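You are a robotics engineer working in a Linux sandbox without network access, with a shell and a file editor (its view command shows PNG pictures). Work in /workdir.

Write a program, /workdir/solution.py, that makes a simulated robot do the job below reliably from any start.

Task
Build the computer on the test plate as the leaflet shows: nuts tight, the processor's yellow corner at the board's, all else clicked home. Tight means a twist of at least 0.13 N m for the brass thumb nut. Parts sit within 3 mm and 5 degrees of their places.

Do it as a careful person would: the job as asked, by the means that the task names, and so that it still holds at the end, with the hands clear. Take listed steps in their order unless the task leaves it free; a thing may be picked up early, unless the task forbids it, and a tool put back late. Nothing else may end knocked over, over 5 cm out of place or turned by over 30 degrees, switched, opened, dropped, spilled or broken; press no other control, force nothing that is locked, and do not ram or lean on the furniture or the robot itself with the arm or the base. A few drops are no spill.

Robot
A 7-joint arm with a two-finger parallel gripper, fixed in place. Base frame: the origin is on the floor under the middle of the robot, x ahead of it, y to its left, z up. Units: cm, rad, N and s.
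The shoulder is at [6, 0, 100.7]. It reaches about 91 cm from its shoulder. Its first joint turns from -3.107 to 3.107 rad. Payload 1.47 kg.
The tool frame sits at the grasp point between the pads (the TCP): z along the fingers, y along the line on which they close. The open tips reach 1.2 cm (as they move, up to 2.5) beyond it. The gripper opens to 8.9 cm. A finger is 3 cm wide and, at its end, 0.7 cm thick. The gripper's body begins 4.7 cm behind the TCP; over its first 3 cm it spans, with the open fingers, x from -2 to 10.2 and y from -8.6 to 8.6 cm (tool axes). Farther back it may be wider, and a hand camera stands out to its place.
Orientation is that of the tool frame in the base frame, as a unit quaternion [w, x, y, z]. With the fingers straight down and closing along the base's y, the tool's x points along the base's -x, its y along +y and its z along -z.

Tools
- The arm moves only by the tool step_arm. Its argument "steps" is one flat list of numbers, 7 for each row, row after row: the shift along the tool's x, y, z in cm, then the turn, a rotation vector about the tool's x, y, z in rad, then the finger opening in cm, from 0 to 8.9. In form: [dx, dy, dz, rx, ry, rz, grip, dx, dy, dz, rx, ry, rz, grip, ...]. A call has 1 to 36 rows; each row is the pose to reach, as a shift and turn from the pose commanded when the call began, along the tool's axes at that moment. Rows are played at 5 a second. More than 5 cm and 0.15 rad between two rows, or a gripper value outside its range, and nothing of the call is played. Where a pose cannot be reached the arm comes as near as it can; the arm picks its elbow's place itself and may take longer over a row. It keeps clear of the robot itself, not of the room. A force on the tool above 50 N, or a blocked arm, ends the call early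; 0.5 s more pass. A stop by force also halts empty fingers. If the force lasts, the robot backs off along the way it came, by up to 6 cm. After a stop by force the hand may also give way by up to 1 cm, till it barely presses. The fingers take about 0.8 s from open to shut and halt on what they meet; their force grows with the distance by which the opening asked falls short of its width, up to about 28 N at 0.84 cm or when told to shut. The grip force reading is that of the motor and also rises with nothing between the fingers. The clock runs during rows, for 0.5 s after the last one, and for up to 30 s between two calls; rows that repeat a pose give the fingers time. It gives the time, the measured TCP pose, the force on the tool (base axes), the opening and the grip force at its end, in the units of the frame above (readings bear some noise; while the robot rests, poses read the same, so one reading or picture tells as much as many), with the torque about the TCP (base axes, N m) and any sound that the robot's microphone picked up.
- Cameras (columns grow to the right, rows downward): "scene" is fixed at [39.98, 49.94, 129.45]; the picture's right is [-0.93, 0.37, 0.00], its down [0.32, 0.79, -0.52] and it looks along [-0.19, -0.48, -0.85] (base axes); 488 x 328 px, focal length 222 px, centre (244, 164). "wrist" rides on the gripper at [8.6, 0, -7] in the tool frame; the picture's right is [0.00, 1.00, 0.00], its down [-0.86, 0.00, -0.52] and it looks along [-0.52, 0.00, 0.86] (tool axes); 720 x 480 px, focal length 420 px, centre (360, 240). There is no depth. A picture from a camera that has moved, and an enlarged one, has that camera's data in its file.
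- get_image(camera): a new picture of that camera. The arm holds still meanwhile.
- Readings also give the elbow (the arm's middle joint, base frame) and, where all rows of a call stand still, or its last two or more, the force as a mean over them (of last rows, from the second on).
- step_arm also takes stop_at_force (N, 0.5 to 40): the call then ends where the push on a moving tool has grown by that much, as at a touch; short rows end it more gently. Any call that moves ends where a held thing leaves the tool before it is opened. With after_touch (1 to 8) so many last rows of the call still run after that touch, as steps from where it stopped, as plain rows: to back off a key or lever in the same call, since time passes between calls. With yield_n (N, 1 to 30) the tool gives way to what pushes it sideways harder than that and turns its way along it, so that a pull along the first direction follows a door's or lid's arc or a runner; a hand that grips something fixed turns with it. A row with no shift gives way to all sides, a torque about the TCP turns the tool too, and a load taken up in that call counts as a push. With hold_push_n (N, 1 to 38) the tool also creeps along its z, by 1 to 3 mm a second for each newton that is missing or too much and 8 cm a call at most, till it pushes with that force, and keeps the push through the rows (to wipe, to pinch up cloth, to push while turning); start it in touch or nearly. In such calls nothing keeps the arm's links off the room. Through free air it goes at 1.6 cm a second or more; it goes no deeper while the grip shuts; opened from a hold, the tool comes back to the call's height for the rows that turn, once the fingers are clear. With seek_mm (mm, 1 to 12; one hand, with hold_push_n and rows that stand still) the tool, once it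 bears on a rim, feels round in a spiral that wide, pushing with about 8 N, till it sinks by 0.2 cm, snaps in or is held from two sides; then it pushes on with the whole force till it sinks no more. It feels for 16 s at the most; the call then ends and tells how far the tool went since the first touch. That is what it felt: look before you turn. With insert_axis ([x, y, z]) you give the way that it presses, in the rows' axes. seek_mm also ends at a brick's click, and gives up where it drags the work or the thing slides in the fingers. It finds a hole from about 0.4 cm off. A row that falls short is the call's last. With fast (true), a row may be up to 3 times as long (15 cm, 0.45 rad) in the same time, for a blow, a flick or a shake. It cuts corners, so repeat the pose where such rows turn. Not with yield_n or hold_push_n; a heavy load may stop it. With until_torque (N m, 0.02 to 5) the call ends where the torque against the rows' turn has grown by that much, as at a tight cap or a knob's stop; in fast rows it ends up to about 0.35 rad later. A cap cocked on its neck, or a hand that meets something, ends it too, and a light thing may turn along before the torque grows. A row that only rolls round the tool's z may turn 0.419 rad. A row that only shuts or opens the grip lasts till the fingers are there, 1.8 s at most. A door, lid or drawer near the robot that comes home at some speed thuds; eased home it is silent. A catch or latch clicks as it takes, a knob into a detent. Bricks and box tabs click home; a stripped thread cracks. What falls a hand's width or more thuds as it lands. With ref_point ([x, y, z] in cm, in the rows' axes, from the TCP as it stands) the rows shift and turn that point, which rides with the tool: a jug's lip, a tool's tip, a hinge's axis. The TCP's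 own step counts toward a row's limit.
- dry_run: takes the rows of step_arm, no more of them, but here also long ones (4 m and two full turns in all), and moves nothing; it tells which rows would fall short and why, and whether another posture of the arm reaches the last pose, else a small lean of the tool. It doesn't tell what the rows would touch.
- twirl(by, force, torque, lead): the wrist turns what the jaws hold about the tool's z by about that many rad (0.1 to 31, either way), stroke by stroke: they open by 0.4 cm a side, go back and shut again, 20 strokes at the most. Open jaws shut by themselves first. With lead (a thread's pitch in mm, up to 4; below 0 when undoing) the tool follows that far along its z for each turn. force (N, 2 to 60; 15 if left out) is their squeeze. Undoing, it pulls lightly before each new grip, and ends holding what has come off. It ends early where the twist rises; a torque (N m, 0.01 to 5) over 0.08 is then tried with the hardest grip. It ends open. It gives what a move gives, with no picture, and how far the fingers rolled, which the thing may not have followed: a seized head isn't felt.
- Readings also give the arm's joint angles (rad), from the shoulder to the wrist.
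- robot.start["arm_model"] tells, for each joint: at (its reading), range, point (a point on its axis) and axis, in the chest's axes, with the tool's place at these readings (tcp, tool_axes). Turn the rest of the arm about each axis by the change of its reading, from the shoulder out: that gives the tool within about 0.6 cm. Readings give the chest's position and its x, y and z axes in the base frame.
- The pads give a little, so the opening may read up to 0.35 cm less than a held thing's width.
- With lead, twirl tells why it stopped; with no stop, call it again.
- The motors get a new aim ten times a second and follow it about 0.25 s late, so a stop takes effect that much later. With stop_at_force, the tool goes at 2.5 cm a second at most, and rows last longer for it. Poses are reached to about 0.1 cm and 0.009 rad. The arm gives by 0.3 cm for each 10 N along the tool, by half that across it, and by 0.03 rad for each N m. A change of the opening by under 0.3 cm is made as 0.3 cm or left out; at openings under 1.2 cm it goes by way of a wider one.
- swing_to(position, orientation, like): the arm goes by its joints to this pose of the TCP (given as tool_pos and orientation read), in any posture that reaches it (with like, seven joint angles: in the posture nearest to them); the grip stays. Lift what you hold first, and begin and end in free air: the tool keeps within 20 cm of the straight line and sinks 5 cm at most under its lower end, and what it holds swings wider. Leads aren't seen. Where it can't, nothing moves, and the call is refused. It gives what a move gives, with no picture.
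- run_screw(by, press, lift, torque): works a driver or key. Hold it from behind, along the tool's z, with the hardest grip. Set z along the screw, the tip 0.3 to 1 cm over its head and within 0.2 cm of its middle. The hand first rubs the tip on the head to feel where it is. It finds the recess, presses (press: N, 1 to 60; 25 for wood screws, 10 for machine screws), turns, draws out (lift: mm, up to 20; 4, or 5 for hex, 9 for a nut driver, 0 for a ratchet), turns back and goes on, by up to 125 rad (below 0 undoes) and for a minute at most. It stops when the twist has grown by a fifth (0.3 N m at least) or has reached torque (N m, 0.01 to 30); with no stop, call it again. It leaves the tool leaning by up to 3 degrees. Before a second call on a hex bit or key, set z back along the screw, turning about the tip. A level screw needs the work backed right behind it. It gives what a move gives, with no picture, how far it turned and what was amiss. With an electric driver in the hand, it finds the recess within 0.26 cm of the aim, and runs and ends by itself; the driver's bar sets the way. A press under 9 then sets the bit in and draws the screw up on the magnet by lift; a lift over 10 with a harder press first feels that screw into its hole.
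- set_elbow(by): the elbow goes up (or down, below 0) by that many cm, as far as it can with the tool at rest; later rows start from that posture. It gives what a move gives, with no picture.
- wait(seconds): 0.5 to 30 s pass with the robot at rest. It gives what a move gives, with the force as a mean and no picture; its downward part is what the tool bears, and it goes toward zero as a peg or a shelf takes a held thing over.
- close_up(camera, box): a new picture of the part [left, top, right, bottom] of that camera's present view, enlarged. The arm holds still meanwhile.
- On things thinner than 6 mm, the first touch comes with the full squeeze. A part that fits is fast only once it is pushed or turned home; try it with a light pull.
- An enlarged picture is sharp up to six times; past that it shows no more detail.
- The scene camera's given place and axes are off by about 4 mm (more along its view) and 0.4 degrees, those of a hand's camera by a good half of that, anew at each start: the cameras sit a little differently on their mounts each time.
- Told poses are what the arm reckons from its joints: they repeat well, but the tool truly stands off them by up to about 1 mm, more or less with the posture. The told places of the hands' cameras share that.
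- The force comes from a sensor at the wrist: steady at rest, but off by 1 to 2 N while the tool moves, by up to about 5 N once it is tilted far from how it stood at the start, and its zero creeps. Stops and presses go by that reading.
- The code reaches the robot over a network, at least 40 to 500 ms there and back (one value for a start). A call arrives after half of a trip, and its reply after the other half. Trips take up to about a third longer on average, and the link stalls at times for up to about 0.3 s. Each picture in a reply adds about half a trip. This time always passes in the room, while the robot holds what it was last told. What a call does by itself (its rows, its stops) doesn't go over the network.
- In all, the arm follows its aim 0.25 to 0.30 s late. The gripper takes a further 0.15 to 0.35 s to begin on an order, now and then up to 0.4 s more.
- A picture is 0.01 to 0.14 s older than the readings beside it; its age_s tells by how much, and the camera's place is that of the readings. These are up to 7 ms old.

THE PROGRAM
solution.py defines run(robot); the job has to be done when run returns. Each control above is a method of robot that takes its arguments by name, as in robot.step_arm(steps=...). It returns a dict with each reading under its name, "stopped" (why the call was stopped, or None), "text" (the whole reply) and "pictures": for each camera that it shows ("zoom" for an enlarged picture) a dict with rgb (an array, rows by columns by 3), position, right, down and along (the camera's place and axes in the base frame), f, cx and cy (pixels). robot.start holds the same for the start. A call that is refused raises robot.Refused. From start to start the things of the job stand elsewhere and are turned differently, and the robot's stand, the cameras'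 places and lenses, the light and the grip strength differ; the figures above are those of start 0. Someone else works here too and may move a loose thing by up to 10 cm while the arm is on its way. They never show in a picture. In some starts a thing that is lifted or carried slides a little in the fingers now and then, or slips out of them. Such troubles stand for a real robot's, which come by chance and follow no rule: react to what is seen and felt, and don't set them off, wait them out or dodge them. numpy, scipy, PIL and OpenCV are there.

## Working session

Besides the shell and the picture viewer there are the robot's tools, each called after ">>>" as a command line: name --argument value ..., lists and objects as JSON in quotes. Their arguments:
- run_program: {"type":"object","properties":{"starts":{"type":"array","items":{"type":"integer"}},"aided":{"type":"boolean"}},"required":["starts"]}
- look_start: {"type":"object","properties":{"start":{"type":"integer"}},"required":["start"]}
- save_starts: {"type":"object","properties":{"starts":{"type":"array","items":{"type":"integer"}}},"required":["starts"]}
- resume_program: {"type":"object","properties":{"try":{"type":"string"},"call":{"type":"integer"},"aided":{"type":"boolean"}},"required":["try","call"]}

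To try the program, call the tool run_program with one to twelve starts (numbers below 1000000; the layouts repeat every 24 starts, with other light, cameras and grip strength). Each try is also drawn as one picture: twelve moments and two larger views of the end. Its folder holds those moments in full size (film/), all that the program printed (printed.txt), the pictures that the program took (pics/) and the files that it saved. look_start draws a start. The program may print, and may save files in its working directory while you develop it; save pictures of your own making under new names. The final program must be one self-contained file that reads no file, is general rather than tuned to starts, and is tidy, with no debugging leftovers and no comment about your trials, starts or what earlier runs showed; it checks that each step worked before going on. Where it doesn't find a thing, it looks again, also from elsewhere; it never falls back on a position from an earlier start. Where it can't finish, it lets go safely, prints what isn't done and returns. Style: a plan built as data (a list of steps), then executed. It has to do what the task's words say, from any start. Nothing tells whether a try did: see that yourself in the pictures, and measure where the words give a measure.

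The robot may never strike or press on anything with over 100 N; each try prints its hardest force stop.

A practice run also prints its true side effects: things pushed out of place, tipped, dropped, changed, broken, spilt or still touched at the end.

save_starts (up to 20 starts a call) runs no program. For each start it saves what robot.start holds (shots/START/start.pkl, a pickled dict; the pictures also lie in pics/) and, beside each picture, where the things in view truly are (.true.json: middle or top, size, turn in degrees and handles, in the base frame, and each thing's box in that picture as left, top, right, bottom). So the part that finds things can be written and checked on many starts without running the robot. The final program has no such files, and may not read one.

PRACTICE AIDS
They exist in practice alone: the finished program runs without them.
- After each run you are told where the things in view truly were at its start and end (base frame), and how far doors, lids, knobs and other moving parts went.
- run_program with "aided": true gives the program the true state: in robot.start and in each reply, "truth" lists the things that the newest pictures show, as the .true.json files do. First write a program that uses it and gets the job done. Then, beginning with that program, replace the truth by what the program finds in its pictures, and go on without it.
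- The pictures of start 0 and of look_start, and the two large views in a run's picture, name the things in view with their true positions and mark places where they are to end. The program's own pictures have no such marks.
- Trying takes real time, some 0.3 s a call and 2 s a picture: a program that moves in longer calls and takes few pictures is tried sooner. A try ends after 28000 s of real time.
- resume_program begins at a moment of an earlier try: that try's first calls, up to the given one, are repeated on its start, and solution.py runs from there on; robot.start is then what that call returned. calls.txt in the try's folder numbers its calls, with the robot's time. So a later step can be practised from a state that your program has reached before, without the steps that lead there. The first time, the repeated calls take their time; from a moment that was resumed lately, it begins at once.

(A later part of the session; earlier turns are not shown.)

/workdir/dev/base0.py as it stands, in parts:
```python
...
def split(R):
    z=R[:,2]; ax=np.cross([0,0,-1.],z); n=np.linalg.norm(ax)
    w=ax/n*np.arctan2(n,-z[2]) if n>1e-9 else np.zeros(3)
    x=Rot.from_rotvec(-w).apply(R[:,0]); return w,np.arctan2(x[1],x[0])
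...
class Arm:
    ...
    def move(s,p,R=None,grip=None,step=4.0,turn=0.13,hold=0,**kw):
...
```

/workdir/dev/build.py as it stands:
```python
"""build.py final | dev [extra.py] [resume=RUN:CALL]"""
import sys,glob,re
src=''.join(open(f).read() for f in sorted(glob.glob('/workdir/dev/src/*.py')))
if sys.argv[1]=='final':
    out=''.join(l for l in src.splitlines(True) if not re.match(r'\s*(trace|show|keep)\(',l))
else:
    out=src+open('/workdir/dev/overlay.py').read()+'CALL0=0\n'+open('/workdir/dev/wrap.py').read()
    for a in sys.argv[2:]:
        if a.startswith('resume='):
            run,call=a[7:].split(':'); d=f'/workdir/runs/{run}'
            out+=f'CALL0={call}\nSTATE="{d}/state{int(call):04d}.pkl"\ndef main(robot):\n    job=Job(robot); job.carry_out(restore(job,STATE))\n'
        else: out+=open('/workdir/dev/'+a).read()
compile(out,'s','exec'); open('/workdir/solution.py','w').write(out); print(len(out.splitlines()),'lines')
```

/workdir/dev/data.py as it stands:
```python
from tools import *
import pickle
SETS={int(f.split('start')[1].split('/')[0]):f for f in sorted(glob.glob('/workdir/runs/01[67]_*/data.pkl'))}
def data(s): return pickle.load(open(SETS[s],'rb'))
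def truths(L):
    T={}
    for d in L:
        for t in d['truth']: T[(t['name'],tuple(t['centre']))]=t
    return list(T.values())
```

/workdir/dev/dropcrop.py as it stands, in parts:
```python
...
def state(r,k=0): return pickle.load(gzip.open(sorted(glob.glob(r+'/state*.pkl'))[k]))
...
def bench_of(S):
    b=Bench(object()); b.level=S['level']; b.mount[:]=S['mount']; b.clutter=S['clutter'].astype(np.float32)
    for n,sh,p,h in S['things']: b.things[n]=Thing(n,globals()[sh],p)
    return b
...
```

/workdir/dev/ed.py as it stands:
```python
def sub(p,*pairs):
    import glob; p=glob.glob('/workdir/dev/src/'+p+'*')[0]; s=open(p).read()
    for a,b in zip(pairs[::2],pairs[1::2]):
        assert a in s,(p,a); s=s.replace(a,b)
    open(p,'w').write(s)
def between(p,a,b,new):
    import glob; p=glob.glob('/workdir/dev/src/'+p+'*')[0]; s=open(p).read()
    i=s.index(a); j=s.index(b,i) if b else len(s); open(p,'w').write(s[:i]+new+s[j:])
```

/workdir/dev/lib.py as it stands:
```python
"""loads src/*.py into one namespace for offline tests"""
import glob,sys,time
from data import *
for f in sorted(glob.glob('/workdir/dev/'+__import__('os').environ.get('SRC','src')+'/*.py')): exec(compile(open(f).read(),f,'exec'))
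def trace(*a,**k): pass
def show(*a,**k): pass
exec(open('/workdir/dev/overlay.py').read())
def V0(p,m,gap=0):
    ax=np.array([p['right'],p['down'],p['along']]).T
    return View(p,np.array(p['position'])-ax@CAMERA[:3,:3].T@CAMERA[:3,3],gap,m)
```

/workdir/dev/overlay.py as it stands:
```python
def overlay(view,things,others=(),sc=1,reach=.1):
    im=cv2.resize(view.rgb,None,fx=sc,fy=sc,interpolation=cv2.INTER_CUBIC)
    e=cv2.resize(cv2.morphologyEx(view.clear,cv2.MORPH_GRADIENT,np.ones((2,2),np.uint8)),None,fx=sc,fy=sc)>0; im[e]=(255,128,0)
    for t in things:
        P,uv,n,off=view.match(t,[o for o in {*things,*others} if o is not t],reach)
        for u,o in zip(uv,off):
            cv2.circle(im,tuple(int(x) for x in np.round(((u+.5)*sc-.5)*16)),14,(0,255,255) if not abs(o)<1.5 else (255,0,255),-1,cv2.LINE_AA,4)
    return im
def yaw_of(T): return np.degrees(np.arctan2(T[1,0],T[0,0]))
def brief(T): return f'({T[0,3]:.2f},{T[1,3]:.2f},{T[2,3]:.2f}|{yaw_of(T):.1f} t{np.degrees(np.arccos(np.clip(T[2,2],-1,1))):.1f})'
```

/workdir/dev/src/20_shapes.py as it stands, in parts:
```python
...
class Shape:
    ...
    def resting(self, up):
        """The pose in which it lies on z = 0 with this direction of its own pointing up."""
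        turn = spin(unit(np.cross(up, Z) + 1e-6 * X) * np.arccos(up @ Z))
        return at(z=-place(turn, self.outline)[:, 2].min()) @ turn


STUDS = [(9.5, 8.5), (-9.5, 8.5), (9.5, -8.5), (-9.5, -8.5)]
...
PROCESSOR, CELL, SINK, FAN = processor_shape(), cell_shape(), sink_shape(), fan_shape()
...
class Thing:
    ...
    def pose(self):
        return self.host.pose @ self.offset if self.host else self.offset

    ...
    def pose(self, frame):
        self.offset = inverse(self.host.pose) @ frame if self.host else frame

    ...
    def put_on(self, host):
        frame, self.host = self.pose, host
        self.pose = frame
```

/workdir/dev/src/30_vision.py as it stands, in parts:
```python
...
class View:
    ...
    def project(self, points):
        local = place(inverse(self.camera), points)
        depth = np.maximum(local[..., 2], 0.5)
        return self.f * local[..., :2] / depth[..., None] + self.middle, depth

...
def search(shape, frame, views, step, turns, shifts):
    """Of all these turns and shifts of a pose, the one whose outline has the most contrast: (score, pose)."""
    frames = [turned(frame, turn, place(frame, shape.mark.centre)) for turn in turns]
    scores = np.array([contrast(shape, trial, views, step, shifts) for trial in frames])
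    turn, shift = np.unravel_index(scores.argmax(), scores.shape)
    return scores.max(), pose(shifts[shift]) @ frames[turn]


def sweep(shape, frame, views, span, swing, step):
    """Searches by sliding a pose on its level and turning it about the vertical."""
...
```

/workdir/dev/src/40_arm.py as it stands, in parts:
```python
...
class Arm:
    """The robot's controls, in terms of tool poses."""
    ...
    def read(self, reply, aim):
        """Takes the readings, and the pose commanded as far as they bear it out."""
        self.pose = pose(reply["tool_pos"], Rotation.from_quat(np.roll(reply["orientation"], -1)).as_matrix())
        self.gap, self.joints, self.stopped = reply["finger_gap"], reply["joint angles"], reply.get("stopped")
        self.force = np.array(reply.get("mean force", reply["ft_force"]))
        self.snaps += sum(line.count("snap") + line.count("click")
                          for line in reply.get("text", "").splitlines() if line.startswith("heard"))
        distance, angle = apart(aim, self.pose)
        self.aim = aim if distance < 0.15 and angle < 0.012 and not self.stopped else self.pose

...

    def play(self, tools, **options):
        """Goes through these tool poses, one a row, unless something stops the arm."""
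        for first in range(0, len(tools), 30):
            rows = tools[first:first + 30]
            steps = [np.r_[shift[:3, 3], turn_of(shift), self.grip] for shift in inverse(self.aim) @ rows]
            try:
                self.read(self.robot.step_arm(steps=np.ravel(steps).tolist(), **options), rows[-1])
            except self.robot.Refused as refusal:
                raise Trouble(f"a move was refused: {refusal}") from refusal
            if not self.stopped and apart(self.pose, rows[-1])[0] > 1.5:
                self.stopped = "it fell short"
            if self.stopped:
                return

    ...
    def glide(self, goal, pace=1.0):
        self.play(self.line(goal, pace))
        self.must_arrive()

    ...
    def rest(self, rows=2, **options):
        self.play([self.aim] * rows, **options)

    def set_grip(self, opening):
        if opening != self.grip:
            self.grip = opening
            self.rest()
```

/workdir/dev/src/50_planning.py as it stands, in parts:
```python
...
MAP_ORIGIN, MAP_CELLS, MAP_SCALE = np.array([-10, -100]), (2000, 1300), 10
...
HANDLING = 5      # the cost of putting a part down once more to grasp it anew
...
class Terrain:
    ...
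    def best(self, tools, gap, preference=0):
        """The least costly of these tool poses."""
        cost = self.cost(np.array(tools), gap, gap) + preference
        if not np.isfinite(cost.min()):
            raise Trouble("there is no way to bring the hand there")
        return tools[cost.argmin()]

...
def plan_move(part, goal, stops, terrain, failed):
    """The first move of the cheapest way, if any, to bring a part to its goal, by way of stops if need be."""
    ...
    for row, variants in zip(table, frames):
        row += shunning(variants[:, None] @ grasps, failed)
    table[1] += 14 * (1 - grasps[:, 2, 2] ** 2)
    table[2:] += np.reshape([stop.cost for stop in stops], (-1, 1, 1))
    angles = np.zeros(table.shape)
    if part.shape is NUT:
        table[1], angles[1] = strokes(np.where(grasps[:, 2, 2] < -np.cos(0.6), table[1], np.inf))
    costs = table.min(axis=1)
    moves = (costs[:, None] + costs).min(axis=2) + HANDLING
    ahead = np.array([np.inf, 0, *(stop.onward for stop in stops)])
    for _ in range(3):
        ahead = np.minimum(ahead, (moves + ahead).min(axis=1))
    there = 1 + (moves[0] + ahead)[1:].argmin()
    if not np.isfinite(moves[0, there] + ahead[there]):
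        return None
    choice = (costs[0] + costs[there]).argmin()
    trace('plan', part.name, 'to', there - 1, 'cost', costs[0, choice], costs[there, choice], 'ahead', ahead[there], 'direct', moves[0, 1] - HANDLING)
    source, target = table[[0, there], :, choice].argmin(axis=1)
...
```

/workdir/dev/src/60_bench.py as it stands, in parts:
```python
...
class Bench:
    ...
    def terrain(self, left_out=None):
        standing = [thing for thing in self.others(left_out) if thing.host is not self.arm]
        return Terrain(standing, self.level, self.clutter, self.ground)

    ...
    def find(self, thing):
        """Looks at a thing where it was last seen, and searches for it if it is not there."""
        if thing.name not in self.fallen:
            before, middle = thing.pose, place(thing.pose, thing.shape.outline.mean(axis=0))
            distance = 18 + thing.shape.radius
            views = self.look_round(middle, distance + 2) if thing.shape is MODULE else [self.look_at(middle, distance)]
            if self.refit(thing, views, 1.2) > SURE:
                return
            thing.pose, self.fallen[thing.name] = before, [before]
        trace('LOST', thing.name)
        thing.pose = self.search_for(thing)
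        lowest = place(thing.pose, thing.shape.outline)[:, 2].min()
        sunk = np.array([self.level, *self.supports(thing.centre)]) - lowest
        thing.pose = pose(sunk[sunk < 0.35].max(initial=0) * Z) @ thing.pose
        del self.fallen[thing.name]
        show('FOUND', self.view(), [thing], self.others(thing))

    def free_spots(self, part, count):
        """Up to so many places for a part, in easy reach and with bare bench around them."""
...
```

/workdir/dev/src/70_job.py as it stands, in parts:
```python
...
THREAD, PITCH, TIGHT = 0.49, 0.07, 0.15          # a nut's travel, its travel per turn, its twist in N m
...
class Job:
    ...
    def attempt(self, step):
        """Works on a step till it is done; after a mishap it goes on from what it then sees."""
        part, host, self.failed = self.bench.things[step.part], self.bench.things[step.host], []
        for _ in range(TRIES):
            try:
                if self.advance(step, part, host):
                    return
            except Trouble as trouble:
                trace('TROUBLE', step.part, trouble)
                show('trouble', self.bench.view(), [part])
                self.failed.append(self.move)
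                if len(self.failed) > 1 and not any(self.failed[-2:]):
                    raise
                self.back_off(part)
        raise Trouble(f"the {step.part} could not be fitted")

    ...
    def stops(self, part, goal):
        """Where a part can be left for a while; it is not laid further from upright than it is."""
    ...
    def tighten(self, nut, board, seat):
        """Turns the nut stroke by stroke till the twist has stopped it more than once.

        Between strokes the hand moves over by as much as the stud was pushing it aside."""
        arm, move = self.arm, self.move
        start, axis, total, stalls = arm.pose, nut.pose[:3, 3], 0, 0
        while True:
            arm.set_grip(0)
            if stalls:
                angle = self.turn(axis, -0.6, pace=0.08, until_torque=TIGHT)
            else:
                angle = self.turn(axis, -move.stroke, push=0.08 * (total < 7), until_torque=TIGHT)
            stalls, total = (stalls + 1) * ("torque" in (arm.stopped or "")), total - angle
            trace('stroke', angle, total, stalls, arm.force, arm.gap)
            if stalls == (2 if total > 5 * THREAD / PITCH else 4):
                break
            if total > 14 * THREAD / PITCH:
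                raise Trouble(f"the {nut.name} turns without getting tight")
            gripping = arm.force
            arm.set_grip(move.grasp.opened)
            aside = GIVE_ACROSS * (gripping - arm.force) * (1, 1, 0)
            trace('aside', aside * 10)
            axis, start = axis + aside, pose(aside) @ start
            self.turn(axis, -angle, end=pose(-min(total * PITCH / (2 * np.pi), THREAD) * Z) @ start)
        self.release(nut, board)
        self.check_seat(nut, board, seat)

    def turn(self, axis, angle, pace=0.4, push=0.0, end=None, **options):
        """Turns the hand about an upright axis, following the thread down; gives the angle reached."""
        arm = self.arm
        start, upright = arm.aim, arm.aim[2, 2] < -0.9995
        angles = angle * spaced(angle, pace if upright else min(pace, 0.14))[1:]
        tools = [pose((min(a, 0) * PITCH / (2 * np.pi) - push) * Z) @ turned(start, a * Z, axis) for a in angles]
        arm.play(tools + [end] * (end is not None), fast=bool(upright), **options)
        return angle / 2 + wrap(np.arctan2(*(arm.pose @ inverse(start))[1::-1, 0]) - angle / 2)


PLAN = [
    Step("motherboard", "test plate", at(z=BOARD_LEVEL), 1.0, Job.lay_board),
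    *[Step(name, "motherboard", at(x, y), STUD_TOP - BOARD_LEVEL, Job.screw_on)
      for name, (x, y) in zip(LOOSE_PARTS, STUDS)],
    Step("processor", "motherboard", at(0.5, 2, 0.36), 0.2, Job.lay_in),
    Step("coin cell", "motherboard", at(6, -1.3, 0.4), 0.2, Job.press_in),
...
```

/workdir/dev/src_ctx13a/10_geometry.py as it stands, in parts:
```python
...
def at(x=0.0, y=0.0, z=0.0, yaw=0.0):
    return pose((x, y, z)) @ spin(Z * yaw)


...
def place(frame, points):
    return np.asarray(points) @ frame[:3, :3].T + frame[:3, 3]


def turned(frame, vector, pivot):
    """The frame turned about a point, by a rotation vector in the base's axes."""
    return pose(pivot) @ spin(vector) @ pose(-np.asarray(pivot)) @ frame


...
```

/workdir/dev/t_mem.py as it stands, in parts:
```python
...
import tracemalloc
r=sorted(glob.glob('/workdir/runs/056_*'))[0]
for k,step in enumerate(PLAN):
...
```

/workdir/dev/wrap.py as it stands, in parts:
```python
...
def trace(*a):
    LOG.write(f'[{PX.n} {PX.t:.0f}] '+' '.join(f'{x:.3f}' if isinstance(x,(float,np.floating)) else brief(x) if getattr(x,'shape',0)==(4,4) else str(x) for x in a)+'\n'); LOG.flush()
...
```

View /workdir/view/a.png

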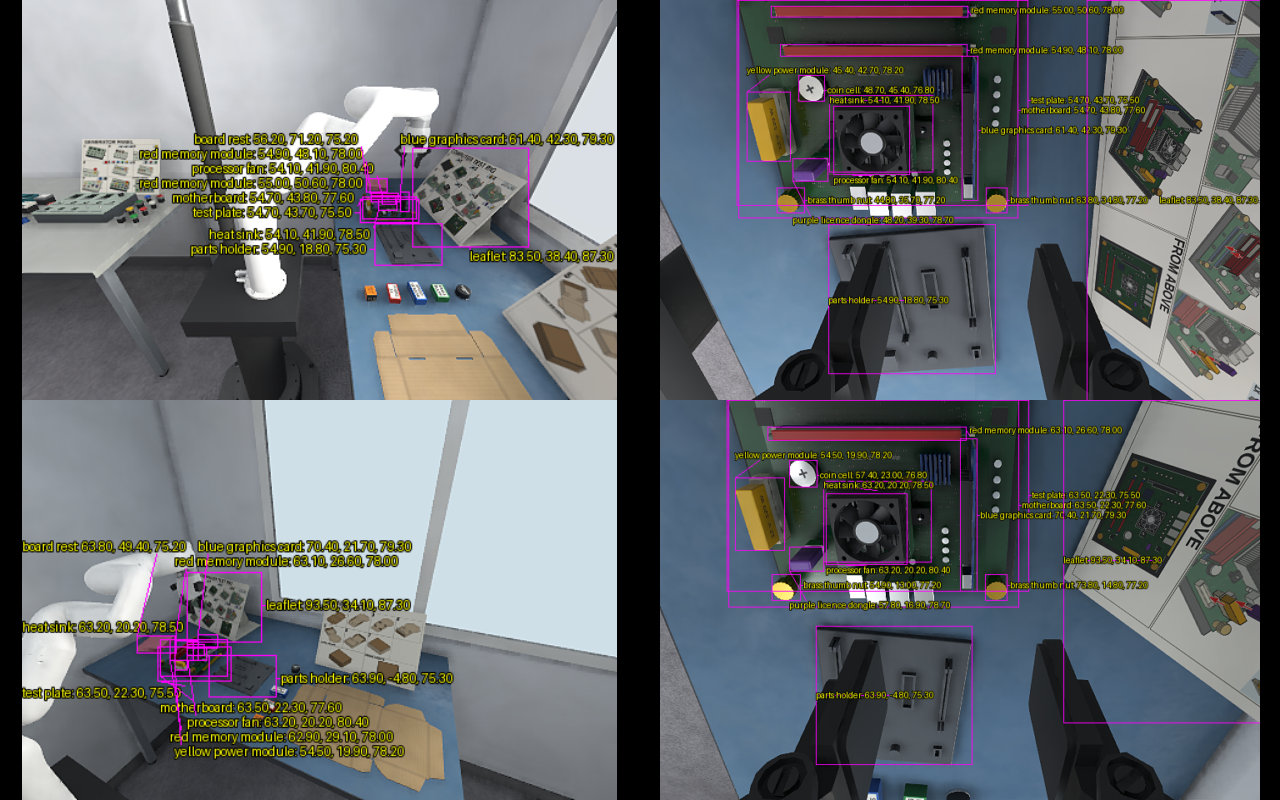

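```bash
cd /workdir/dev; cat /workdir/runs/061_start2005/pics/984_wrist.json | head -c 500; echo; cat > verify.py <<'EOF'
"""verify.py RUN start:x,y,yaw ... -> top-down crops of the processor in its socket and of the four studs"""
from lib import *
import json,glob,os
def load(f):
    p=json.load(open(f[:-4]+'.json')); p['rgb']=cv2.imread(f)[...,::-1].copy()
    return V0(p,np.eye(4),0)
def inview(f,pt,far):
    p=json.load(open(f[:-4]+'.json')); l=np.array([p['right'],p['down'],p['along']])@(pt-p['position'])
    if not 5<l[2]<far: return False
    u,v=p['f']*l[:2]/l[2]+(p['cx'],p['cy'])
    return 50<u<670 and 40<v<300
def rect(v,F,r,n=120):
    src=v.project(place(F,[(-r,r,0),(r,r,0),(r,-r,0),(-r,-r,0)]))[0]
    return cv2.warpPerspective(v.rgb,cv2.getPerspectiveTransform(np.float32(src),np.float32([(0,0),(n,0),(n,n),(0,n)])),(n,n))
rows=[]
for a in sys.argv[2:]:
    s,c=a.split(':'); x,y,yaw=map(float,c.split(',')); B=at(x,y,76.16,np.radians(yaw))
    fs=sorted(glob.glob(f'/workdir/runs/{sys.argv[1]}_start{s}/pics/*_wrist.png'),key=lambda f:int(os.path.basename(f).split('_')[0]))
    seat=B@at(.5,2,.36); best=(-9,)
    for f in fs[len(fs)//3:]:
        if inview(f,seat[:3,3],30):
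            v=load(f); q=sweep(PROCESSOR,seat,[v],.6,0,.1)[0]; best=max(best,(q,f))
    row=[rect(load(best[1]),seat,3.4)]
    for sx,sy in STUDS:
        F=B@at(sx,sy,1.5); g=[f for f in fs if inview(f,F[:3,3],36)]
        row.append(rect(load(g[-1]),F,2.2))
    im=np.hstack(row); cv2.putText(im,s,(2,12),0,.45,(255,255,0),1); rows.append(im)
if len(rows)%2: rows.append(0*rows[0])
cv2.imwrite('/workdir/view/a.png',np.vstack([np.hstack([a,np.zeros((120,16,3),np.uint8),b]) for a,b in zip(rows[::2],rows[1::2])])[...,::-1])
EOF
time python3 verify.py 061 2000:67.4,25.8,2 2002:51.2,29.8,-89 2003:49.8,36.3,-85 2004:58.9,25.6,-88 2005:54.7,43.8,177 2006:57.9,26.1,-88 2007:54.6,40.2,-90 2008:63.5,22.3,-175 2009:47.8,32.8,-96 2010:67.5,34.3,-87 2011:65.6,24.1,-91
```

```text
{"position": [61.83, 50.01, 96.41], "right": [0.9989, -0.0472, 0.0024], "down": [-0.0432, -0.8902, 0.4536], "along": [-0.0193, -0.4531, -0.8913], "f": 420.1, "cx": 360.0, "cy": 240.0, "age_s": 0.04}
real	0m11.527s
user	0m9.513s
sys	0m1.489s
```

View /workdir/view/a.png

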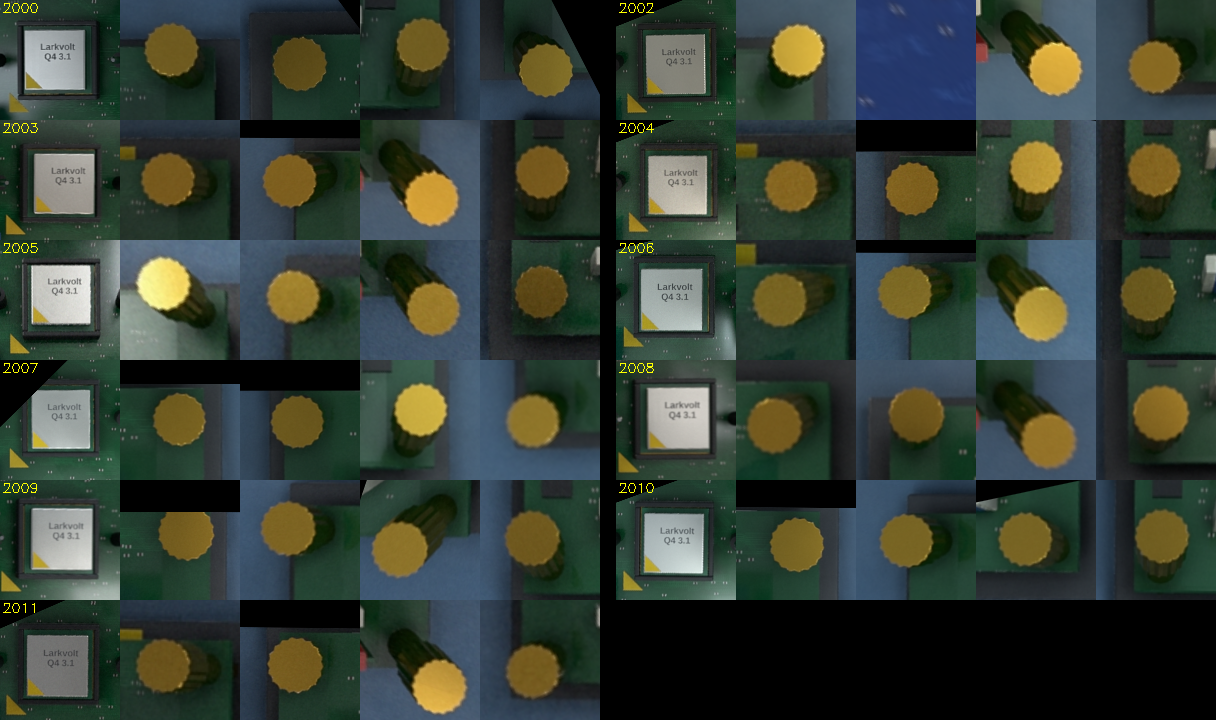

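```bash
cd /workdir/dev; cat > e1.py <<'EOF'
from ed import *
sub('70','''                self.failed.append(self.move)
''','''                print(f"Mishap with the {step.part}: {trouble}.", flush=True)
                self.failed.append(self.move)
''')
sub('60','''        trace('LOST', thing.name)
''','''        trace('LOST', thing.name)
        print(f"Searching for the {thing.name}.", flush=True)
''')
EOF
python3 e1.py; python3 - <<'EOF'
import glob,re,numpy as np
T=[]
for f in sorted(glob.glob('/workdir/runs/05[46]_*/mycalls.txt')):
    best=0; prev=None
    for l in open(f):
        if 'until_torque' in l:
            t=eval(re.search(r'T=(\[.*?\])',l)[1])[2]
            if 'torque' in l.split(' q=')[1]: T.append((f[-22:-12],int(l.split()[0]),t,l.split(' q=')[1].split(']',1)[1][:150]))
print(len(T)); print(np.percentile([abs(t[2]) for t in T],[0,5,25,50,75,100])); print(*T[:4],sep='\n')
EOF
cat > t_mem2.py <<'EOF'
from cases import *
import tracemalloc
r=sorted(glob.glob('/workdir/runs/056_*'))[0]
for k,up in ((1,-Z),(1,X),(5,-Z),(6,-Z),(12,-Z),(13,X)):
    step=PLAN[k]; S=state(r,k); b=bench_of(S); b.ground=np.unpackbits(S['ground']).reshape(MAP_CELLS)>0
    part=b.things[step.part]; part.put_on(None); part.pose=pose(b.free_spots(part,1)[0])@part.shape.resting(up)
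    goal=b.things[step.host].pose@step.seat; job=Job.__new__(Job); job.bench=b
    tracemalloc.start(); t0=time.time()
    T=b.terrain(part); st=job.stops(part,goal); m=plan_move(part,goal,st,T,[]); 
    cur,peak=tracemalloc.get_traced_memory(); tracemalloc.stop()
    print(step.part,up,len(st),m is not None,'peak MB',peak>>20,'%.1fs'%(time.time()-t0),flush=True)
EOF
timeout 500 python3 t_mem2.py
```

```text
132
[0.     0.0155 0.08   0.12   0.14   0.23  ]
('4_start120', 264, -0.16, " ['stopped in row 4: the torque grew by the amount asked; the commanded pose is now the measured one']\n")
('4_start120', 268, -0.09, " ['stopped in row 2: the torque grew by the amount asked; the commanded pose is now the measured one']\n")
('4_start120', 392, -0.09, " ['stopped in row 3: the torque grew by the amount asked; the commanded pose is now the measured one']\n")
('4_start120', 396, -0.12, " ['stopped in row 3: the torque grew by the amount asked; the commanded pose is now the measured one']\n")
first nut [-0. -0. -1.] 310 True peak MB 1128 136.8s
first nut [1. 0. 0.] 26 True peak MB 158 14.2s
processor [-0. -0. -1.] 360 True peak MB 302 3.0s
coin cell [-0. -0. -1.] 250 True peak MB 158 5.2s
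power module [-0. -0. -1.] 360 True peak MB 1167 23.5s
graphics card [1. 0. 0.] 56 True peak MB 158 17.6s
```

```bash
cd /workdir/dev; cat > e1.py <<'EOF'
from ed import *
sub('50','''    moves = (costs[:, None] + costs).min(axis=2) + HANDLING
''','''    moves = np.array([(row + costs).min(axis=1) for row in costs]) + HANDLING
''')
EOF
python3 e1.py; sed -i 's/((1,-Z),(1,X),(5,-Z),(6,-Z),(12,-Z),(13,X))/((12,-Z),(5,-Z))/' t_mem2.py; timeout 200 python3 t_mem2.py; python3 - <<'EOF'
import glob,re,numpy as np
R=[]
for f in sorted(glob.glob('/workdir/runs/05[46]_*/log.txt')):
    cur=[]
    for l in open(f):
        m=re.search(r'stroke (\S+) (\S+) (\d+) \[(.*?)\] \[(.*?)\]',l)
        if m: cur.append((float(m[1]),float(m[2]),int(m[3]),float(m[5].split()[2])))
        elif 'SEATED' in l and 'nut' in l and cur:
            R.append((f[-17:-8],cur[-1][1],[(round(c[0],2),c[3]) for c in cur if c[2]][-3:])); cur=[]
print(len(R),'total rad',np.percentile([r[1] for r in R],[0,10,50,90,100]))
print('last',np.percentile([abs(r[2][-1][1]) for r in R],[0,10,25,50,90]))
print('best of stalls',np.percentile([max(abs(x[1]) for x in r[2]) for r in R],[0,10,25,50,90]))
print('angle of last stall',np.percentile([abs(r[2][-1][0]) for r in R],[0,10,50,90,100]))
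for r in sorted(R,key=lambda r:max(abs(x[1]) for x in r[2]))[:6]: print(r)
EOF
```

```text
power module [-0. -0. -1.] 360 True peak MB 158 24.7s
processor [-0. -0. -1.] 360 True peak MB 158 3.1s
64 total rad [37.825  38.0509 38.237  38.4521 38.595 ]
last [0.    0.05  0.08  0.115 0.167]
best of stalls [0.02 0.08 0.12 0.14 0.19]
angle of last stall [0.    0.01  0.05  0.161 0.41 ]
('_start140', 38.253, [(-0.18, -0.02), (-0.08, -0.02)])
('_start138', 38.361, [(-3.54, -0.04), (-0.01, -0.05)])
('_start125', 37.957, [(-0.31, 0.01), (-0.01, -0.06)])
('_start135', 38.4, [(-3.49, -0.06), (-0.08, -0.04)])
('_start140', 38.218, [(-3.23, -0.05), (-0.14, -0.07)])
('_start121', 38.032, [(-1.31, 0.02), (-0.05, -0.08)])
```

```bash
cd /workdir/dev; python3 - <<'EOF'
import glob,re,numpy as np
R=[]
for f in sorted(glob.glob('/workdir/runs/05[46]_*/mycalls.txt')):
    L=open(f).read().splitlines()
    tz=lambda l: eval(re.search(r'T=(\[.*?\])',l)[1])[2]
    for i,l in enumerate(L):
        if 'until_torque' in l and 'torque grew' in l and not any('until_torque' in x for x in L[i+1:i+6]):
            R.append((f[-23:-12],int(l.split()[0]),tz(L[i-2]),tz(L[i-1]),tz(l),tz(L[i+1]),re.search(r'stopped in row (\d+)',l)[1]))
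b=np.array([r[3]-r[2] for r in R]); print(len(R),'baseline shut-open',np.percentile(b,[0,5,25,50,75,95,100]))
print('end-open',np.percentile([r[4]-r[5] for r in R],[0,5,25,50,75,95,100]))
for r in sorted(R,key=lambda r:r[2]-r[3])[:5]: print(r)
print()
for r in sorted(R,key=lambda r:r[5]-r[4])[:5]: print(r)
EOF
```

```text
64 baseline shut-open [-0.06  -0.03  -0.01   0.005  0.02   0.04   0.08 ]
end-open [-0.2  -0.17 -0.13 -0.09 -0.07 -0.05  0.03]
('54_start132', 362, -0.13, -0.05, -0.12, -0.01, '3')
('54_start121', 143, 0.0, 0.07, -0.13, 0.01, '3')
('56_start137', 339, 0.0, 0.05, -0.08, 0.0, '2')
('54_start124', 331, -0.02, 0.02, -0.08, -0.02, '3')
('56_start138', 439, -0.08, -0.04, -0.16, -0.08, '6')

('56_start143', 421, -0.03, -0.03, 0.0, -0.03, '2')
('56_start143', 245, -0.01, -0.01, -0.02, -0.01, '2')
('54_start132', 155, -0.01, -0.01, -0.05, -0.01, '3')
('56_start135', 301, 0.01, 0.02, -0.05, 0.0, '3')
('56_start136', 223, -0.03, -0.02, -0.08, -0.03, '3')
```

```bash
cd /workdir/dev; cat > xt.py <<'EOF'
def main(robot):
    arm=Arm(robot); arm.grip=0; tz=lambda: robot.last['wrist_torque'][2]
    def yaw():
        robot.get_image(camera='wrist'); c=arm.pose[:3,3]
        n=min((t for t in robot.seen if 'nut' in t['name']),key=lambda t:np.linalg.norm(np.array(t['centre'])-c)); return n
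    arm.set_grip(2.86); n=yaw(); axis=np.array(n['centre']); home=arm.aim; print('yaw0',n['yaw'],'lean',np.arccos(-home[2,2]).round(2))
    for step,count in ((.02,14),(.05,8)):
        arm.rest(); z=tz(); arm.set_grip(0); out=[tz()-z]
        for i in range(count):
            arm.play([turned(home,-step*(i+1)*Z,axis)]); out.append(tz()-z)
        arm.rest(8); out.append(tz()-z)
        arm.set_grip(2.86); arm.glide(home); print(step,np.round(out,2).tolist(),'yaw',yaw()['yaw'])
    arm.rest(); z=tz(); arm.set_grip(0); out=[]
    for i in range(10):
        arm.play([turned(home,.02*(i+1)*Z,axis)]); out.append(tz()-z)
    arm.set_grip(2.86); print('undo',np.round(out,2).tolist(),'yaw',yaw()['yaw'])
EOF
python3 build.py dev xt.py
```

```text
2154 lines
```

>>> resume_program --try "054_start121" --call 143 --aided true

```text
start 121: the program ran to its end; ended at 345 s after 50 calls; force stops 0; side effects: none; picture: runs/062_start121/film.png
truly, at the start (base frame, cm): test plate middle [68.6, 28.5, 75.5], turned -173.0 degrees; motherboard middle [65.1, 54.8, 78.1], turned -102.0 degrees; processor middle [66.5, -4.0, 76.0], turned -90.0 degrees; brass thumb nut middle [49.7, 36.7, 75.0], turned 106.0 degrees; brass thumb nut middle [52.1, 26.0, 75.0], turned -48.0 degrees; brass thumb nut middle [50.8, 21.2, 75.0], turned -175.0 degrees; brass thumb nut middle [52.1, 16.1, 75.0], turned 38.0 degrees; coin cell middle [72.5, -3.9, 76.0], turned -90.0 degrees; heat sink middle [56.5, 6.7, 75.5], turned 38.0 degrees; processor fan middle [56.4, -11.1, 74.7], turned -60.0 degrees; red memory module middle [65.7, 7.0, 76.4], turned -90.0 degrees; red memory module middle [69.7, 7.0, 76.4], turned -90.0 degrees; yellow power module middle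 [72.3, -10.0, 74.9], turned -63.0 degrees; purple licence dongle middle [78.2, -3.9, 76.9], turned -90.0 degrees; blue graphics card middle [77.7, 7.1, 77.7], turned -180.0 degrees; parts holder middle [72.0, 3.9, 75.3], turned -90.0 degrees
truly, at the end (base frame, cm): test plate middle [68.6, 28.5, 75.5], turned -173.0 degrees; motherboard middle [68.6, 28.5, 77.6], turned -173.0 degrees; processor middle [66.5, -4.0, 76.0], turned -90.0 degrees; brass thumb nut middle [50.8, 21.2, 75.0], turned -175.0 degrees; brass thumb nut middle [60.2, 18.9, 77.2], turned -109.0 degrees; heat sink middle [56.5, 6.7, 75.5], turned 38.0 degrees; processor fan middle [56.4, -11.1, 74.7], turned -60.0 degrees; red memory module middle [65.7, 7.0, 76.4], turned -90.0 degrees; red memory module middle [69.7, 7.0, 76.4], turned -90.0 degrees; yellow power module middle [72.3, -10.0, 74.9], turned -63.0 degrees; purple licence dongle middle [78.2, -3.9, 76.9], turned -90.0 degrees; blue graphics card middle [77.7, 7.1, 77.7], turned -180.0 degrees; parts holder middle [72.0, 3.9, 75.3], turned -90.0 degrees; board rest middle [65.1, 54.8, 75.2], turned -102.0 degrees; fuse pack middle [58.8, -19.7, 74.9], turned -94.0 degrees; sensor pack middle [65.5, -19.7, 75.1], turned -88.0 degrees
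yaw0 -82.0 lean 0.01
0.02 [0.01, 0.02, 0.01, 0.02, 0.03, 0.03, 0.03, 0.03, 0.03, 0.03, 0.04, 0.04, 0.04, 0.03, 0.05, 0.03] yaw -99.0
0.05 [0.0, 0.04, 0.04, 0.05, 0.06, 0.07, 0.06, 0.07, 0.12, 0.01] yaw -117.0
undo [-0.08, -0.06, -0.06, -0.09, -0.04, -0.08, -0.04, -0.06, -0.04, -0.06] yaw -109.0
end 345.2
```

>>> resume_program --try "056_start143" --call 245 --aided true

```text
start 143: the program ran to its end; ended at 565 s after 50 calls; force stops 0; side effects: none; picture: runs/063_start143/film.png
truly, at the start (base frame, cm): test plate middle [53.7, 42.5, 75.5], turned 99.0 degrees; motherboard middle [56.0, 67.7, 78.1], turned -90.0 degrees; processor middle [50.2, 6.9, 76.0], turned -89.0 degrees; brass thumb nut middle [35.3, 60.5, 75.0], turned 4.0 degrees; brass thumb nut middle [40.5, 58.8, 75.0], turned -69.0 degrees; brass thumb nut middle [38.6, 46.4, 75.0], turned -102.0 degrees; brass thumb nut middle [37.3, 27.8, 75.0], turned 148.0 degrees; coin cell middle [56.2, 7.0, 76.0], turned -89.0 degrees; heat sink middle [39.3, 17.3, 75.5], turned 45.0 degrees; processor fan middle [74.5, 4.0, 74.7], turned 115.0 degrees; red memory module middle [49.3, 17.9, 76.4], turned -89.0 degrees; red memory module middle [53.3, 18.0, 76.4], turned -89.0 degrees; yellow power module middle [57.3, 12.7, 75.4], turned -111.0 degrees; purple licence dongle middle [61.9, 7.1, 76.9], turned -89.0 degrees; blue graphics card middle [61.3, 18.1, 77.7], turned -179.0 degrees; relay middle [37.1, -4.9, 75.1], turned -87.0 degrees
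truly, at the end (base frame, cm): test plate middle [53.6, 42.5, 75.5], turned 99.0 degrees; motherboard middle [53.6, 42.6, 77.6], turned 99.0 degrees; processor middle [50.2, 6.9, 76.0], turned -89.0 degrees; brass thumb nut middle [43.8, 50.6, 77.3], turned -95.0 degrees; brass thumb nut middle [46.6, 31.8, 77.2], turned 24.0 degrees; brass thumb nut middle [38.6, 46.4, 75.0], turned -102.0 degrees; brass thumb nut middle [37.3, 27.8, 75.0], turned 148.0 degrees; heat sink middle [39.3, 17.3, 75.5], turned 45.0 degrees; red memory module middle [49.3, 17.9, 76.4], turned -89.0 degrees; red memory module middle [53.3, 18.0, 76.4], turned -89.0 degrees; yellow power module middle [57.3, 12.7, 75.4], turned -111.0 degrees; purple licence dongle middle [61.9, 7.1, 76.9], turned -89.0 degrees; blue graphics card middle [61.3, 18.1, 77.7], turned -179.0 degrees; parts holder middle [55.6, 14.8, 75.3], turned -89.0 degrees; fuse pack middle [43.8, -4.7, 74.9], turned -94.0 degrees; sensor pack middle [50.5, -4.7, 75.1], turned -88.0 degrees
truly, parts that move: spares box right side turns from 90 (shut) to 0 (open) degrees: 0 at the start, 0 to 0 on the way, 0 at the end; spares box right front ear turns from 90 (shut) to 0 (open) degrees: -0 at the start, -0 to -0 on the way, -0 at the end
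yaw0 30.0 lean 0.01
0.02 [-0.02, 0.16, 0.24, 0.24, 0.27, 0.24, 0.21, 0.22, 0.23, 0.23, 0.22, 0.23, 0.22, 0.16, 0.19, 0.0] yaw 22.0
0.05 [0.03, -0.02, 0.18, 0.17, 0.22, 0.13, 0.22, 0.11, 0.16, -0.03] yaw 20.0
undo [-0.2, -0.2, -0.21, -0.25, -0.19, -0.2, -0.21, -0.18, -0.18, -0.14] yaw 24.0
end 565.0
```

```bash
cd /workdir/runs; awk '$1>=131 && $1<=146' 054_start121/mycalls.txt | sed 's/q=\[[^]]*\]//' | cut -c1-260; grep "stroke\|aside" 054_start121/log.txt | head -22 | cut -c1-120; echo; awk '$1>=236 && $1<=246' 056_start143/mycalls.txt | sed 's/q=\[[^]]*\]//' | cut -c1-230;  grep -o "q=\[[^]]*\]" 054_start121/mycalls.txt | head -0; awk '$1>=135 && $1<=146 {print $1}' 054_start121/mycalls.txt >/dev/null; awk '$1>=135 && $1<=145' 054_start121/mycalls.txt | grep -o "q=\[[^]]*\]"; head -3 062_start121/mycalls.txt | cut -c1-250
```

```text
131 270.3 step_arm n=14 {'fast': True, 'until_torque': 0.15} p=[60.21, 19.03, 79.47] F=[1.0, 0.0, -0.1] T=[0.03, 0.04, -0.01] g=1.79/27.7  []
132 272.6 step_arm n=2 {} p=[60.24, 19.05, 79.49] F=[0.32, 0.02, -0.53] T=[-0.02, 0.04, 0.0] g=2.89/0.0  []
133 276.2 step_arm n=15 {'fast': True} p=[60.27, 18.88, 79.53] F=[0.2, 0.1, 0.1] T=[-0.01, 0.01, 0.0] g=2.89/0.1  []
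134 277.9 step_arm n=2 {} p=[60.24, 18.97, 79.54] F=[0.32, 0.18, 0.04] T=[0.02, -0.01, 0.0] g=1.79/27.6  []
135 281.4 step_arm n=14 {'fast': True, 'until_torque': 0.15} p=[60.23, 19.06, 79.44] F=[0.8, 0.1, 0.0] T=[0.0, 0.03, -0.01] g=1.79/28.1  []
136 282.8 step_arm n=2 {} p=[60.23, 19.06, 79.45] F=[0.45, 0.01, -0.14] T=[-0.01, 0.03, 0.01] g=2.89/0.2  []
137 286.5 step_arm n=15 {'fast': True} p=[60.27, 18.98, 79.49] F=[0.3, 0.0, -0.1] T=[0.01, 0.04, 0.01] g=2.89/0.0  []
138 287.9 step_arm n=2 {} p=[60.26, 18.97, 79.48] F=[0.23, 0.07, -0.1] T=[0.04, 0.02, 0.0] g=1.79/27.7  []
139 289.6 step_arm n=14 {'fast': True, 'until_torque': 0.15} p=[60.17, 18.88, 79.44] F=[-0.2, 0.0, -0.2] T=[0.03, 0.12, -0.19] g=1.85/27.6  ['stopped in row 6: the torque grew by the amount asked; the commanded pose is now the measured one']
140 291.2 step_arm n=2 {} p=[60.17, 18.88, 79.44] F=[0.19, 0.06, -0.3] T=[-0.02, 0.04, 0.01] g=2.89/0.0  []
141 292.8 step_arm n=5 {'fast': True} p=[60.2, 19.0, 79.36] F=[0.3, 0.0, -0.1] T=[0.01, 0.03, 0.0] g=2.89/0.1  []
142 294.5 step_arm n=2 {} p=[60.21, 18.98, 79.37] F=[0.33, -0.06, 0.01] T=[0.08, 0.1, 0.07] g=1.79/28.1  []
143 295.6 step_arm n=8 {'fast': True, 'until_torque': 0.15} p=[60.2, 18.98, 79.37] F=[-0.1, -0.2, 0.1] T=[0.03, 0.01, -0.13] g=1.79/28.1  ['stopped in row 3: the torque grew by the amount asked; the commanded pose is now the measured one']
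144 297.0 step_arm n=2 {} p=[60.21, 18.98, 79.37] F=[0.25, 0.04, -0.09] T=[0.01, 0.03, 0.01] g=2.89/0.1  []
145 298.6 step_arm n=5 {} p=[60.21, 18.96, 81.32] F=[0.3, 0.0, -0.2] T=[0.0, 0.04, 0.0] g=2.89/0.0  []
146 300.3 step_arm n=4 {} p=[60.29, 18.96, 85.31] F=[0.3, 0.0, -0.3] T=[0.01, 0.04, 0.0] g=4.97/0.0  []
[111 217] stroke -5.238 5.238 0 [ 0.6 -2.5 -0.1] [ 0.07  0.06 -0.01] 1.850
[112 219] aside [-0.01 -0.28  0.  ]
[115 227] stroke -5.236 10.474 0 [0.  0.3 2.8] [-0.01  0.06  0.02] 1.850
[116 229] aside [-0.03  0.04  0.  ]
[119 238] stroke -5.232 15.706 0 [2.4 0.8 0. ] [0.01 0.05 0.03] 1.850
[120 239] aside [0.26 0.09 0.  ]
[123 248] stroke -5.234 20.940 0 [ 0.1 -0.3  0. ] [0.03 0.04 0.03] 1.790
[124 249] aside [-0.01 -0.03  0.  ]
[127 259] stroke -5.234 26.174 0 [ 0.9 -0.4 -0.2] [ 0.12  0.09 -0.02] 1.790
[128 261] aside [ 0.06 -0.06  0.  ]
[131 270] stroke -5.232 31.406 0 [ 1.   0.  -0.1] [ 0.03  0.04 -0.01] 1.790
[132 273] aside [ 0.1 -0.   0. ]
[135 281] stroke -5.238 36.645 0 [0.8 0.1 0. ] [ 0.    0.03 -0.01] 1.790
[136 283] aside [0.05 0.01 0.  ]
[139 290] stroke -1.499 38.144 1 [-0.2  0.  -0.2] [ 0.03  0.12 -0.19] 1.850
[140 291] aside [-0.06 -0.01  0.  ]
[143 296] stroke -0.046 38.190 2 [-0.1 -0.2  0.1] [ 0.03  0.01 -0.13] 1.790
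[171 341] stroke -1.303 1.303 0 [ 3.8  2.1 -0.9] [-0.04  0.01  0.02] 1.790
[172 342] aside [ 0.51  0.27 -0.  ]
[175 350] stroke -1.304 2.607 0 [0.6 1.3 0.4] [ 0.    0.01 -0.02] 1.850
[176 351] aside [0.02 0.14 0.  ]
[179 358] stroke -1.306 3.913 0 [ 1.1  1.2 -0.2] [-0.03  0.02 -0.02] 1.790

236 493.2 step_arm n=2 {} p=[46.76, 31.79, 79.46] F=[-0.03, 1.14, 0.02] T=[-0.04, -0.02, -0.03] g=1.79/27.8  []
237 496.8 step_arm n=14 {'fast': True, 'until_torque': 0.15} p=[46.73, 31.84, 79.44] F=[2.2, 1.0, 0.0] T=[-0.08, -0.01, 0.01] g=1.79/28.1  []
238 498.2 step_arm n=2 {} p=[46.63, 31.84, 79.44] F=[0.61, 0.72, -0.48] T=[-0.05, -0.05, -0.01] g=2.88/0.1  []
239 502.0 step_arm n=15 {'fast': True} p=[46.75, 31.76, 79.42] F=[-0.2, 0.4, -0.2] T=[-0.08, -0.04, 0.0] g=2.88/0.1  []
240 503.7 step_arm n=2 {} p=[46.74, 31.78, 79.43] F=[-0.09, 0.87, -0.22] T=[-0.05, -0.02, 0.01] g=1.79/27.8  []
241 505.4 step_arm n=14 {'fast': True, 'until_torque': 0.15} p=[46.75, 31.63, 79.43] F=[-0.4, -0.5, 0.6] T=[-0.06, -0.04, -0.19] g=1.79/27.8  ['stopped in row 5: the torque grew by the amount asked; the commanded pose is now the m
242 507.0 step_arm n=2 {} p=[46.75, 31.72, 79.39] F=[-0.17, -0.12, 0.01] T=[-0.07, 0.0, 0.0] g=2.88/0.0  []
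243 508.7 step_arm n=5 {'fast': True} p=[46.73, 31.77, 79.39] F=[-0.3, 0.3, -0.1] T=[-0.03, -0.05, -0.01] g=2.88/0.1  []
244 510.2 step_arm n=2 {} p=[46.73, 31.77, 79.4] F=[-0.21, 0.03, -0.07] T=[-0.02, -0.06, -0.01] g=1.84/27.6  []
245 511.1 step_arm n=8 {'fast': True, 'until_torque': 0.15} p=[46.73, 31.77, 79.39] F=[0.1, 0.0, -0.3] T=[-0.14, 0.02, -0.02] g=1.79/28.0  ['stopped in row 2: the torque grew by the amount asked; the commanded pose is now the meas
246 512.7 step_arm n=2 {} p=[46.73, 31.77, 79.39] F=[-0.15, 0.3, -0.25] T=[-0.04, -0.01, -0.01] g=2.88/0.1  []
q=[ 1.07  0.81 -0.9   1.74  0.75  0.99  2.11]
q=[ 1.07  0.81 -0.9   1.74  0.75  0.99  2.11]
q=[ 0.27  0.56  0.08  1.78 -0.05  0.8  -2.63]
q=[ 0.27  0.56  0.08  1.78 -0.05  0.8  -2.63]
q=[ 0.52  0.56 -0.21  1.8   0.17  0.79 -1.28]
q=[ 0.52  0.56 -0.2   1.8   0.16  0.79 -1.29]
q=[ 0.27  0.57  0.07  1.78 -0.05  0.8  -2.64]
q=[ 0.27  0.57  0.07  1.78 -0.05  0.8  -2.64]
q=[ 0.27  0.57  0.07  1.78 -0.05  0.8  -2.59]
q=[ 0.27  0.57  0.07  1.78 -0.05  0.8  -2.6 ]
q=[ 0.27  0.53  0.07  1.77 -0.05  0.84 -2.6 ]
1 297.2 step_arm n=2 {} p=[60.16, 19.0, 79.72] F=[0.32, 0.03, -0.21] T=[0.01, 0.04, 0.0] g=2.79/0.1 q=[ 0.97  0.72 -0.74  1.76  0.58  0.91  1.31] []
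3 298.4 step_arm n=2 {} p=[60.16, 19.0, 79.72] F=[0.33, -0.01, -0.21] T=[0.0, 0.03, 0.0] g=2.79/0.0 q=[ 0.97  0.72 -0.74  1.76  0.58  0.91  1.31] []
4 300.1 step_arm n=2 {} p=[60.16, 19.0, 79.72] F=[0.3, 0.0, -0.19] T=[0.0, 0.02, 0.01] g=1.85/27.6 q=[ 0.97  0.72 -0.74  1.76  0.58  0.91  1.31] []
```

```bash
cd /workdir/dev; grep -l -i "crack" /workdir/runs/0[3-5]*/log.txt | wc -l; cat > e1.py <<'EOF'
from ed import *
sub('40','''        self.force = np.array(reply.get("mean force", reply["ft_force"]))
''','''        self.force = np.array(reply.get("mean force", reply["ft_force"]))
        self.torque = np.array(reply["wrist_torque"])
''','''    def play(self, tools, **options):
''','''    def twist(self, point):
        """The torque on the tool about the upright axis through a point, in N m."""
        return (self.torque + np.cross(self.pose[:3, 3] - point, self.force) / 100)[2]

    def play(self, tools, **options):
''')
sub('70','''        """Turns the nut stroke by stroke till the twist has stopped it more than once.
''','''        """Turns the nut stroke by stroke till the twist stops it, and then makes it firm.
''','''            arm.set_grip(0)
            if stalls:
                angle = self.turn(axis, -0.6, pace=0.08, until_torque=TIGHT)
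            else:
                angle = self.turn(axis, -move.stroke, push=0.08 * (total < 7), until_torque=TIGHT)
            stalls, total = (stalls + 1) * ("torque" in (arm.stopped or "")), total - angle
''','''            idle = arm.twist(axis)
            arm.set_grip(0)
            if stalls:
                angle, stalled = self.make_firm(axis, idle)
            else:
                angle = self.turn(axis, -move.stroke, push=0.08 * (total < 7), until_torque=TIGHT)
                stalled = "torque" in (arm.stopped or "")
            stalls, total = (stalls + 1) * stalled, total - angle
''','''    def turn(self, axis, angle, pace=0.4, push=0.0, end=None, **options):
''','''    def make_firm(self, axis, idle):
        """Turns on in small steps till the full twist has been read twice; gives the angle and whether it was.

        No stop is used here, because after a stop the hand turns back a little."""
        angle, firm = 0, 0
        while angle > -0.55 and firm < 2:
            angle += min(self.turn(axis, -0.06, pace=0.03), -0.03)
            firm += self.arm.twist(axis) - idle > TIGHT
            trace('firm', angle, self.arm.twist(axis) - idle, self.arm.torque[2], idle)
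        return angle, firm == 2

    def turn(self, axis, angle, pace=0.4, push=0.0, end=None, **options):
''')
EOF
python3 e1.py; grep -n "def tighten" -A62 src/70_job.py | sed -n 1,62p; cat > xn.py <<'EOF'
PLAN=PLAN[:5]
EOF
python3 build.py dev xn.py
```

```text
0
401:    def tighten(self, nut, board, seat):
402-        """Turns the nut stroke by stroke till the twist stops it, and then makes it firm.
403-
404-        Between strokes the hand moves over by as much as the stud was pushing it aside."""
405-        arm, move = self.arm, self.move
406-        start, axis, total, stalls = arm.pose, nut.pose[:3, 3], 0, 0
407-        while True:
408-            idle = arm.twist(axis)
409-            arm.set_grip(0)
410-            if stalls:
411-                angle, stalled = self.make_firm(axis, idle)
412-            else:
413-                angle = self.turn(axis, -move.stroke, push=0.08 * (total < 7), until_torque=TIGHT)
414-                stalled = "torque" in (arm.stopped or "")
415-            stalls, total = (stalls + 1) * stalled, total - angle
416-            trace('stroke', angle, total, stalls, arm.force, arm.gap)
417-            if stalls == (2 if total > 5 * THREAD / PITCH else 4):
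418-                break
419-            if total > 14 * THREAD / PITCH:
420-                raise Trouble(f"the {nut.name} turns without getting tight")
421-            gripping = arm.force
422-            arm.set_grip(move.grasp.opened)
423-            aside = GIVE_ACROSS * (gripping - arm.force) * (1, 1, 0)
424-            trace('aside', aside * 10)
425-            axis, start = axis + aside, pose(aside) @ start
426-            self.turn(axis, -angle, end=pose(-min(total * PITCH / (2 * np.pi), THREAD) * Z) @ start)
427-        self.release(nut, board)
428-        self.check_seat(nut, board, seat)
429-
430-    def make_firm(self, axis, idle):
431-        """Turns on in small steps till the full twist has been read twice; gives the angle and whether it was.
432-
433-        No stop is used here, because after a stop the hand turns back a little."""
434-        angle, firm = 0, 0
435-        while angle > -0.55 and firm < 2:
436-            angle += min(self.turn(axis, -0.06, pace=0.03), -0.03)
437-            firm += self.arm.twist(axis) - idle > TIGHT
438-            trace('firm', angle, self.arm.twist(axis) - idle, self.arm.torque[2], idle)
439-        return angle, firm == 2
440-
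441-    def turn(self, axis, angle, pace=0.4, push=0.0, end=None, **options):
442-        """Turns the hand about an upright axis, following the thread down; gives the angle reached."""
443-        arm = self.arm
444-        start, upright = arm.aim, arm.aim[2, 2] < -0.9995
445-        angles = angle * spaced(angle, pace if upright else min(pace, 0.14))[1:]
446-        tools = [pose((min(a, 0) * PITCH / (2 * np.pi) - push) * Z) @ turned(start, a * Z, axis) for a in angles]
447-        arm.play(tools + [end] * (end is not None), fast=bool(upright), **options)
448-        return angle / 2 + wrap(np.arctan2(*(arm.pose @ inverse(start))[1::-1, 0]) - angle / 2)
449-
450-
451-PLAN = [
452-    Step("motherboard", "test plate", at(z=BOARD_LEVEL), 1.0, Job.lay_board),
453-    *[Step(name, "motherboard", at(x, y), STUD_TOP - BOARD_LEVEL, Job.screw_on)
454-      for name, (x, y) in zip(LOOSE_PARTS, STUDS)],
455-    Step("processor", "motherboard", at(0.5, 2, 0.36), 0.2, Job.lay_in),
456-    Step("coin cell", "motherboard", at(6, -1.3, 0.4), 0.2, Job.press_in),
457-    Step("heat sink", "motherboard", at(0.5, 2, 0.8), 0.95, Job.push_in),
458-    Step("fan", "motherboard", at(0.5, 2, 3.4), 0.45, Job.push_in),
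459-    Step("second memory module", "motherboard", at(0, -4.3, 0.22), 0.95, Job.push_in),
460-    Step("first memory module", "motherboard", at(0, -6.8, 0.22), 0.95, Job.push_in),
461-    Step("dongle", "motherboard", at(6.2, 4.8, 0.42), 0.95, Job.push_in),
462-    Step("power module", "motherboard", at(9.2, 1.5, 0.2), 0.95, Job.push_in),
2157 lines
```

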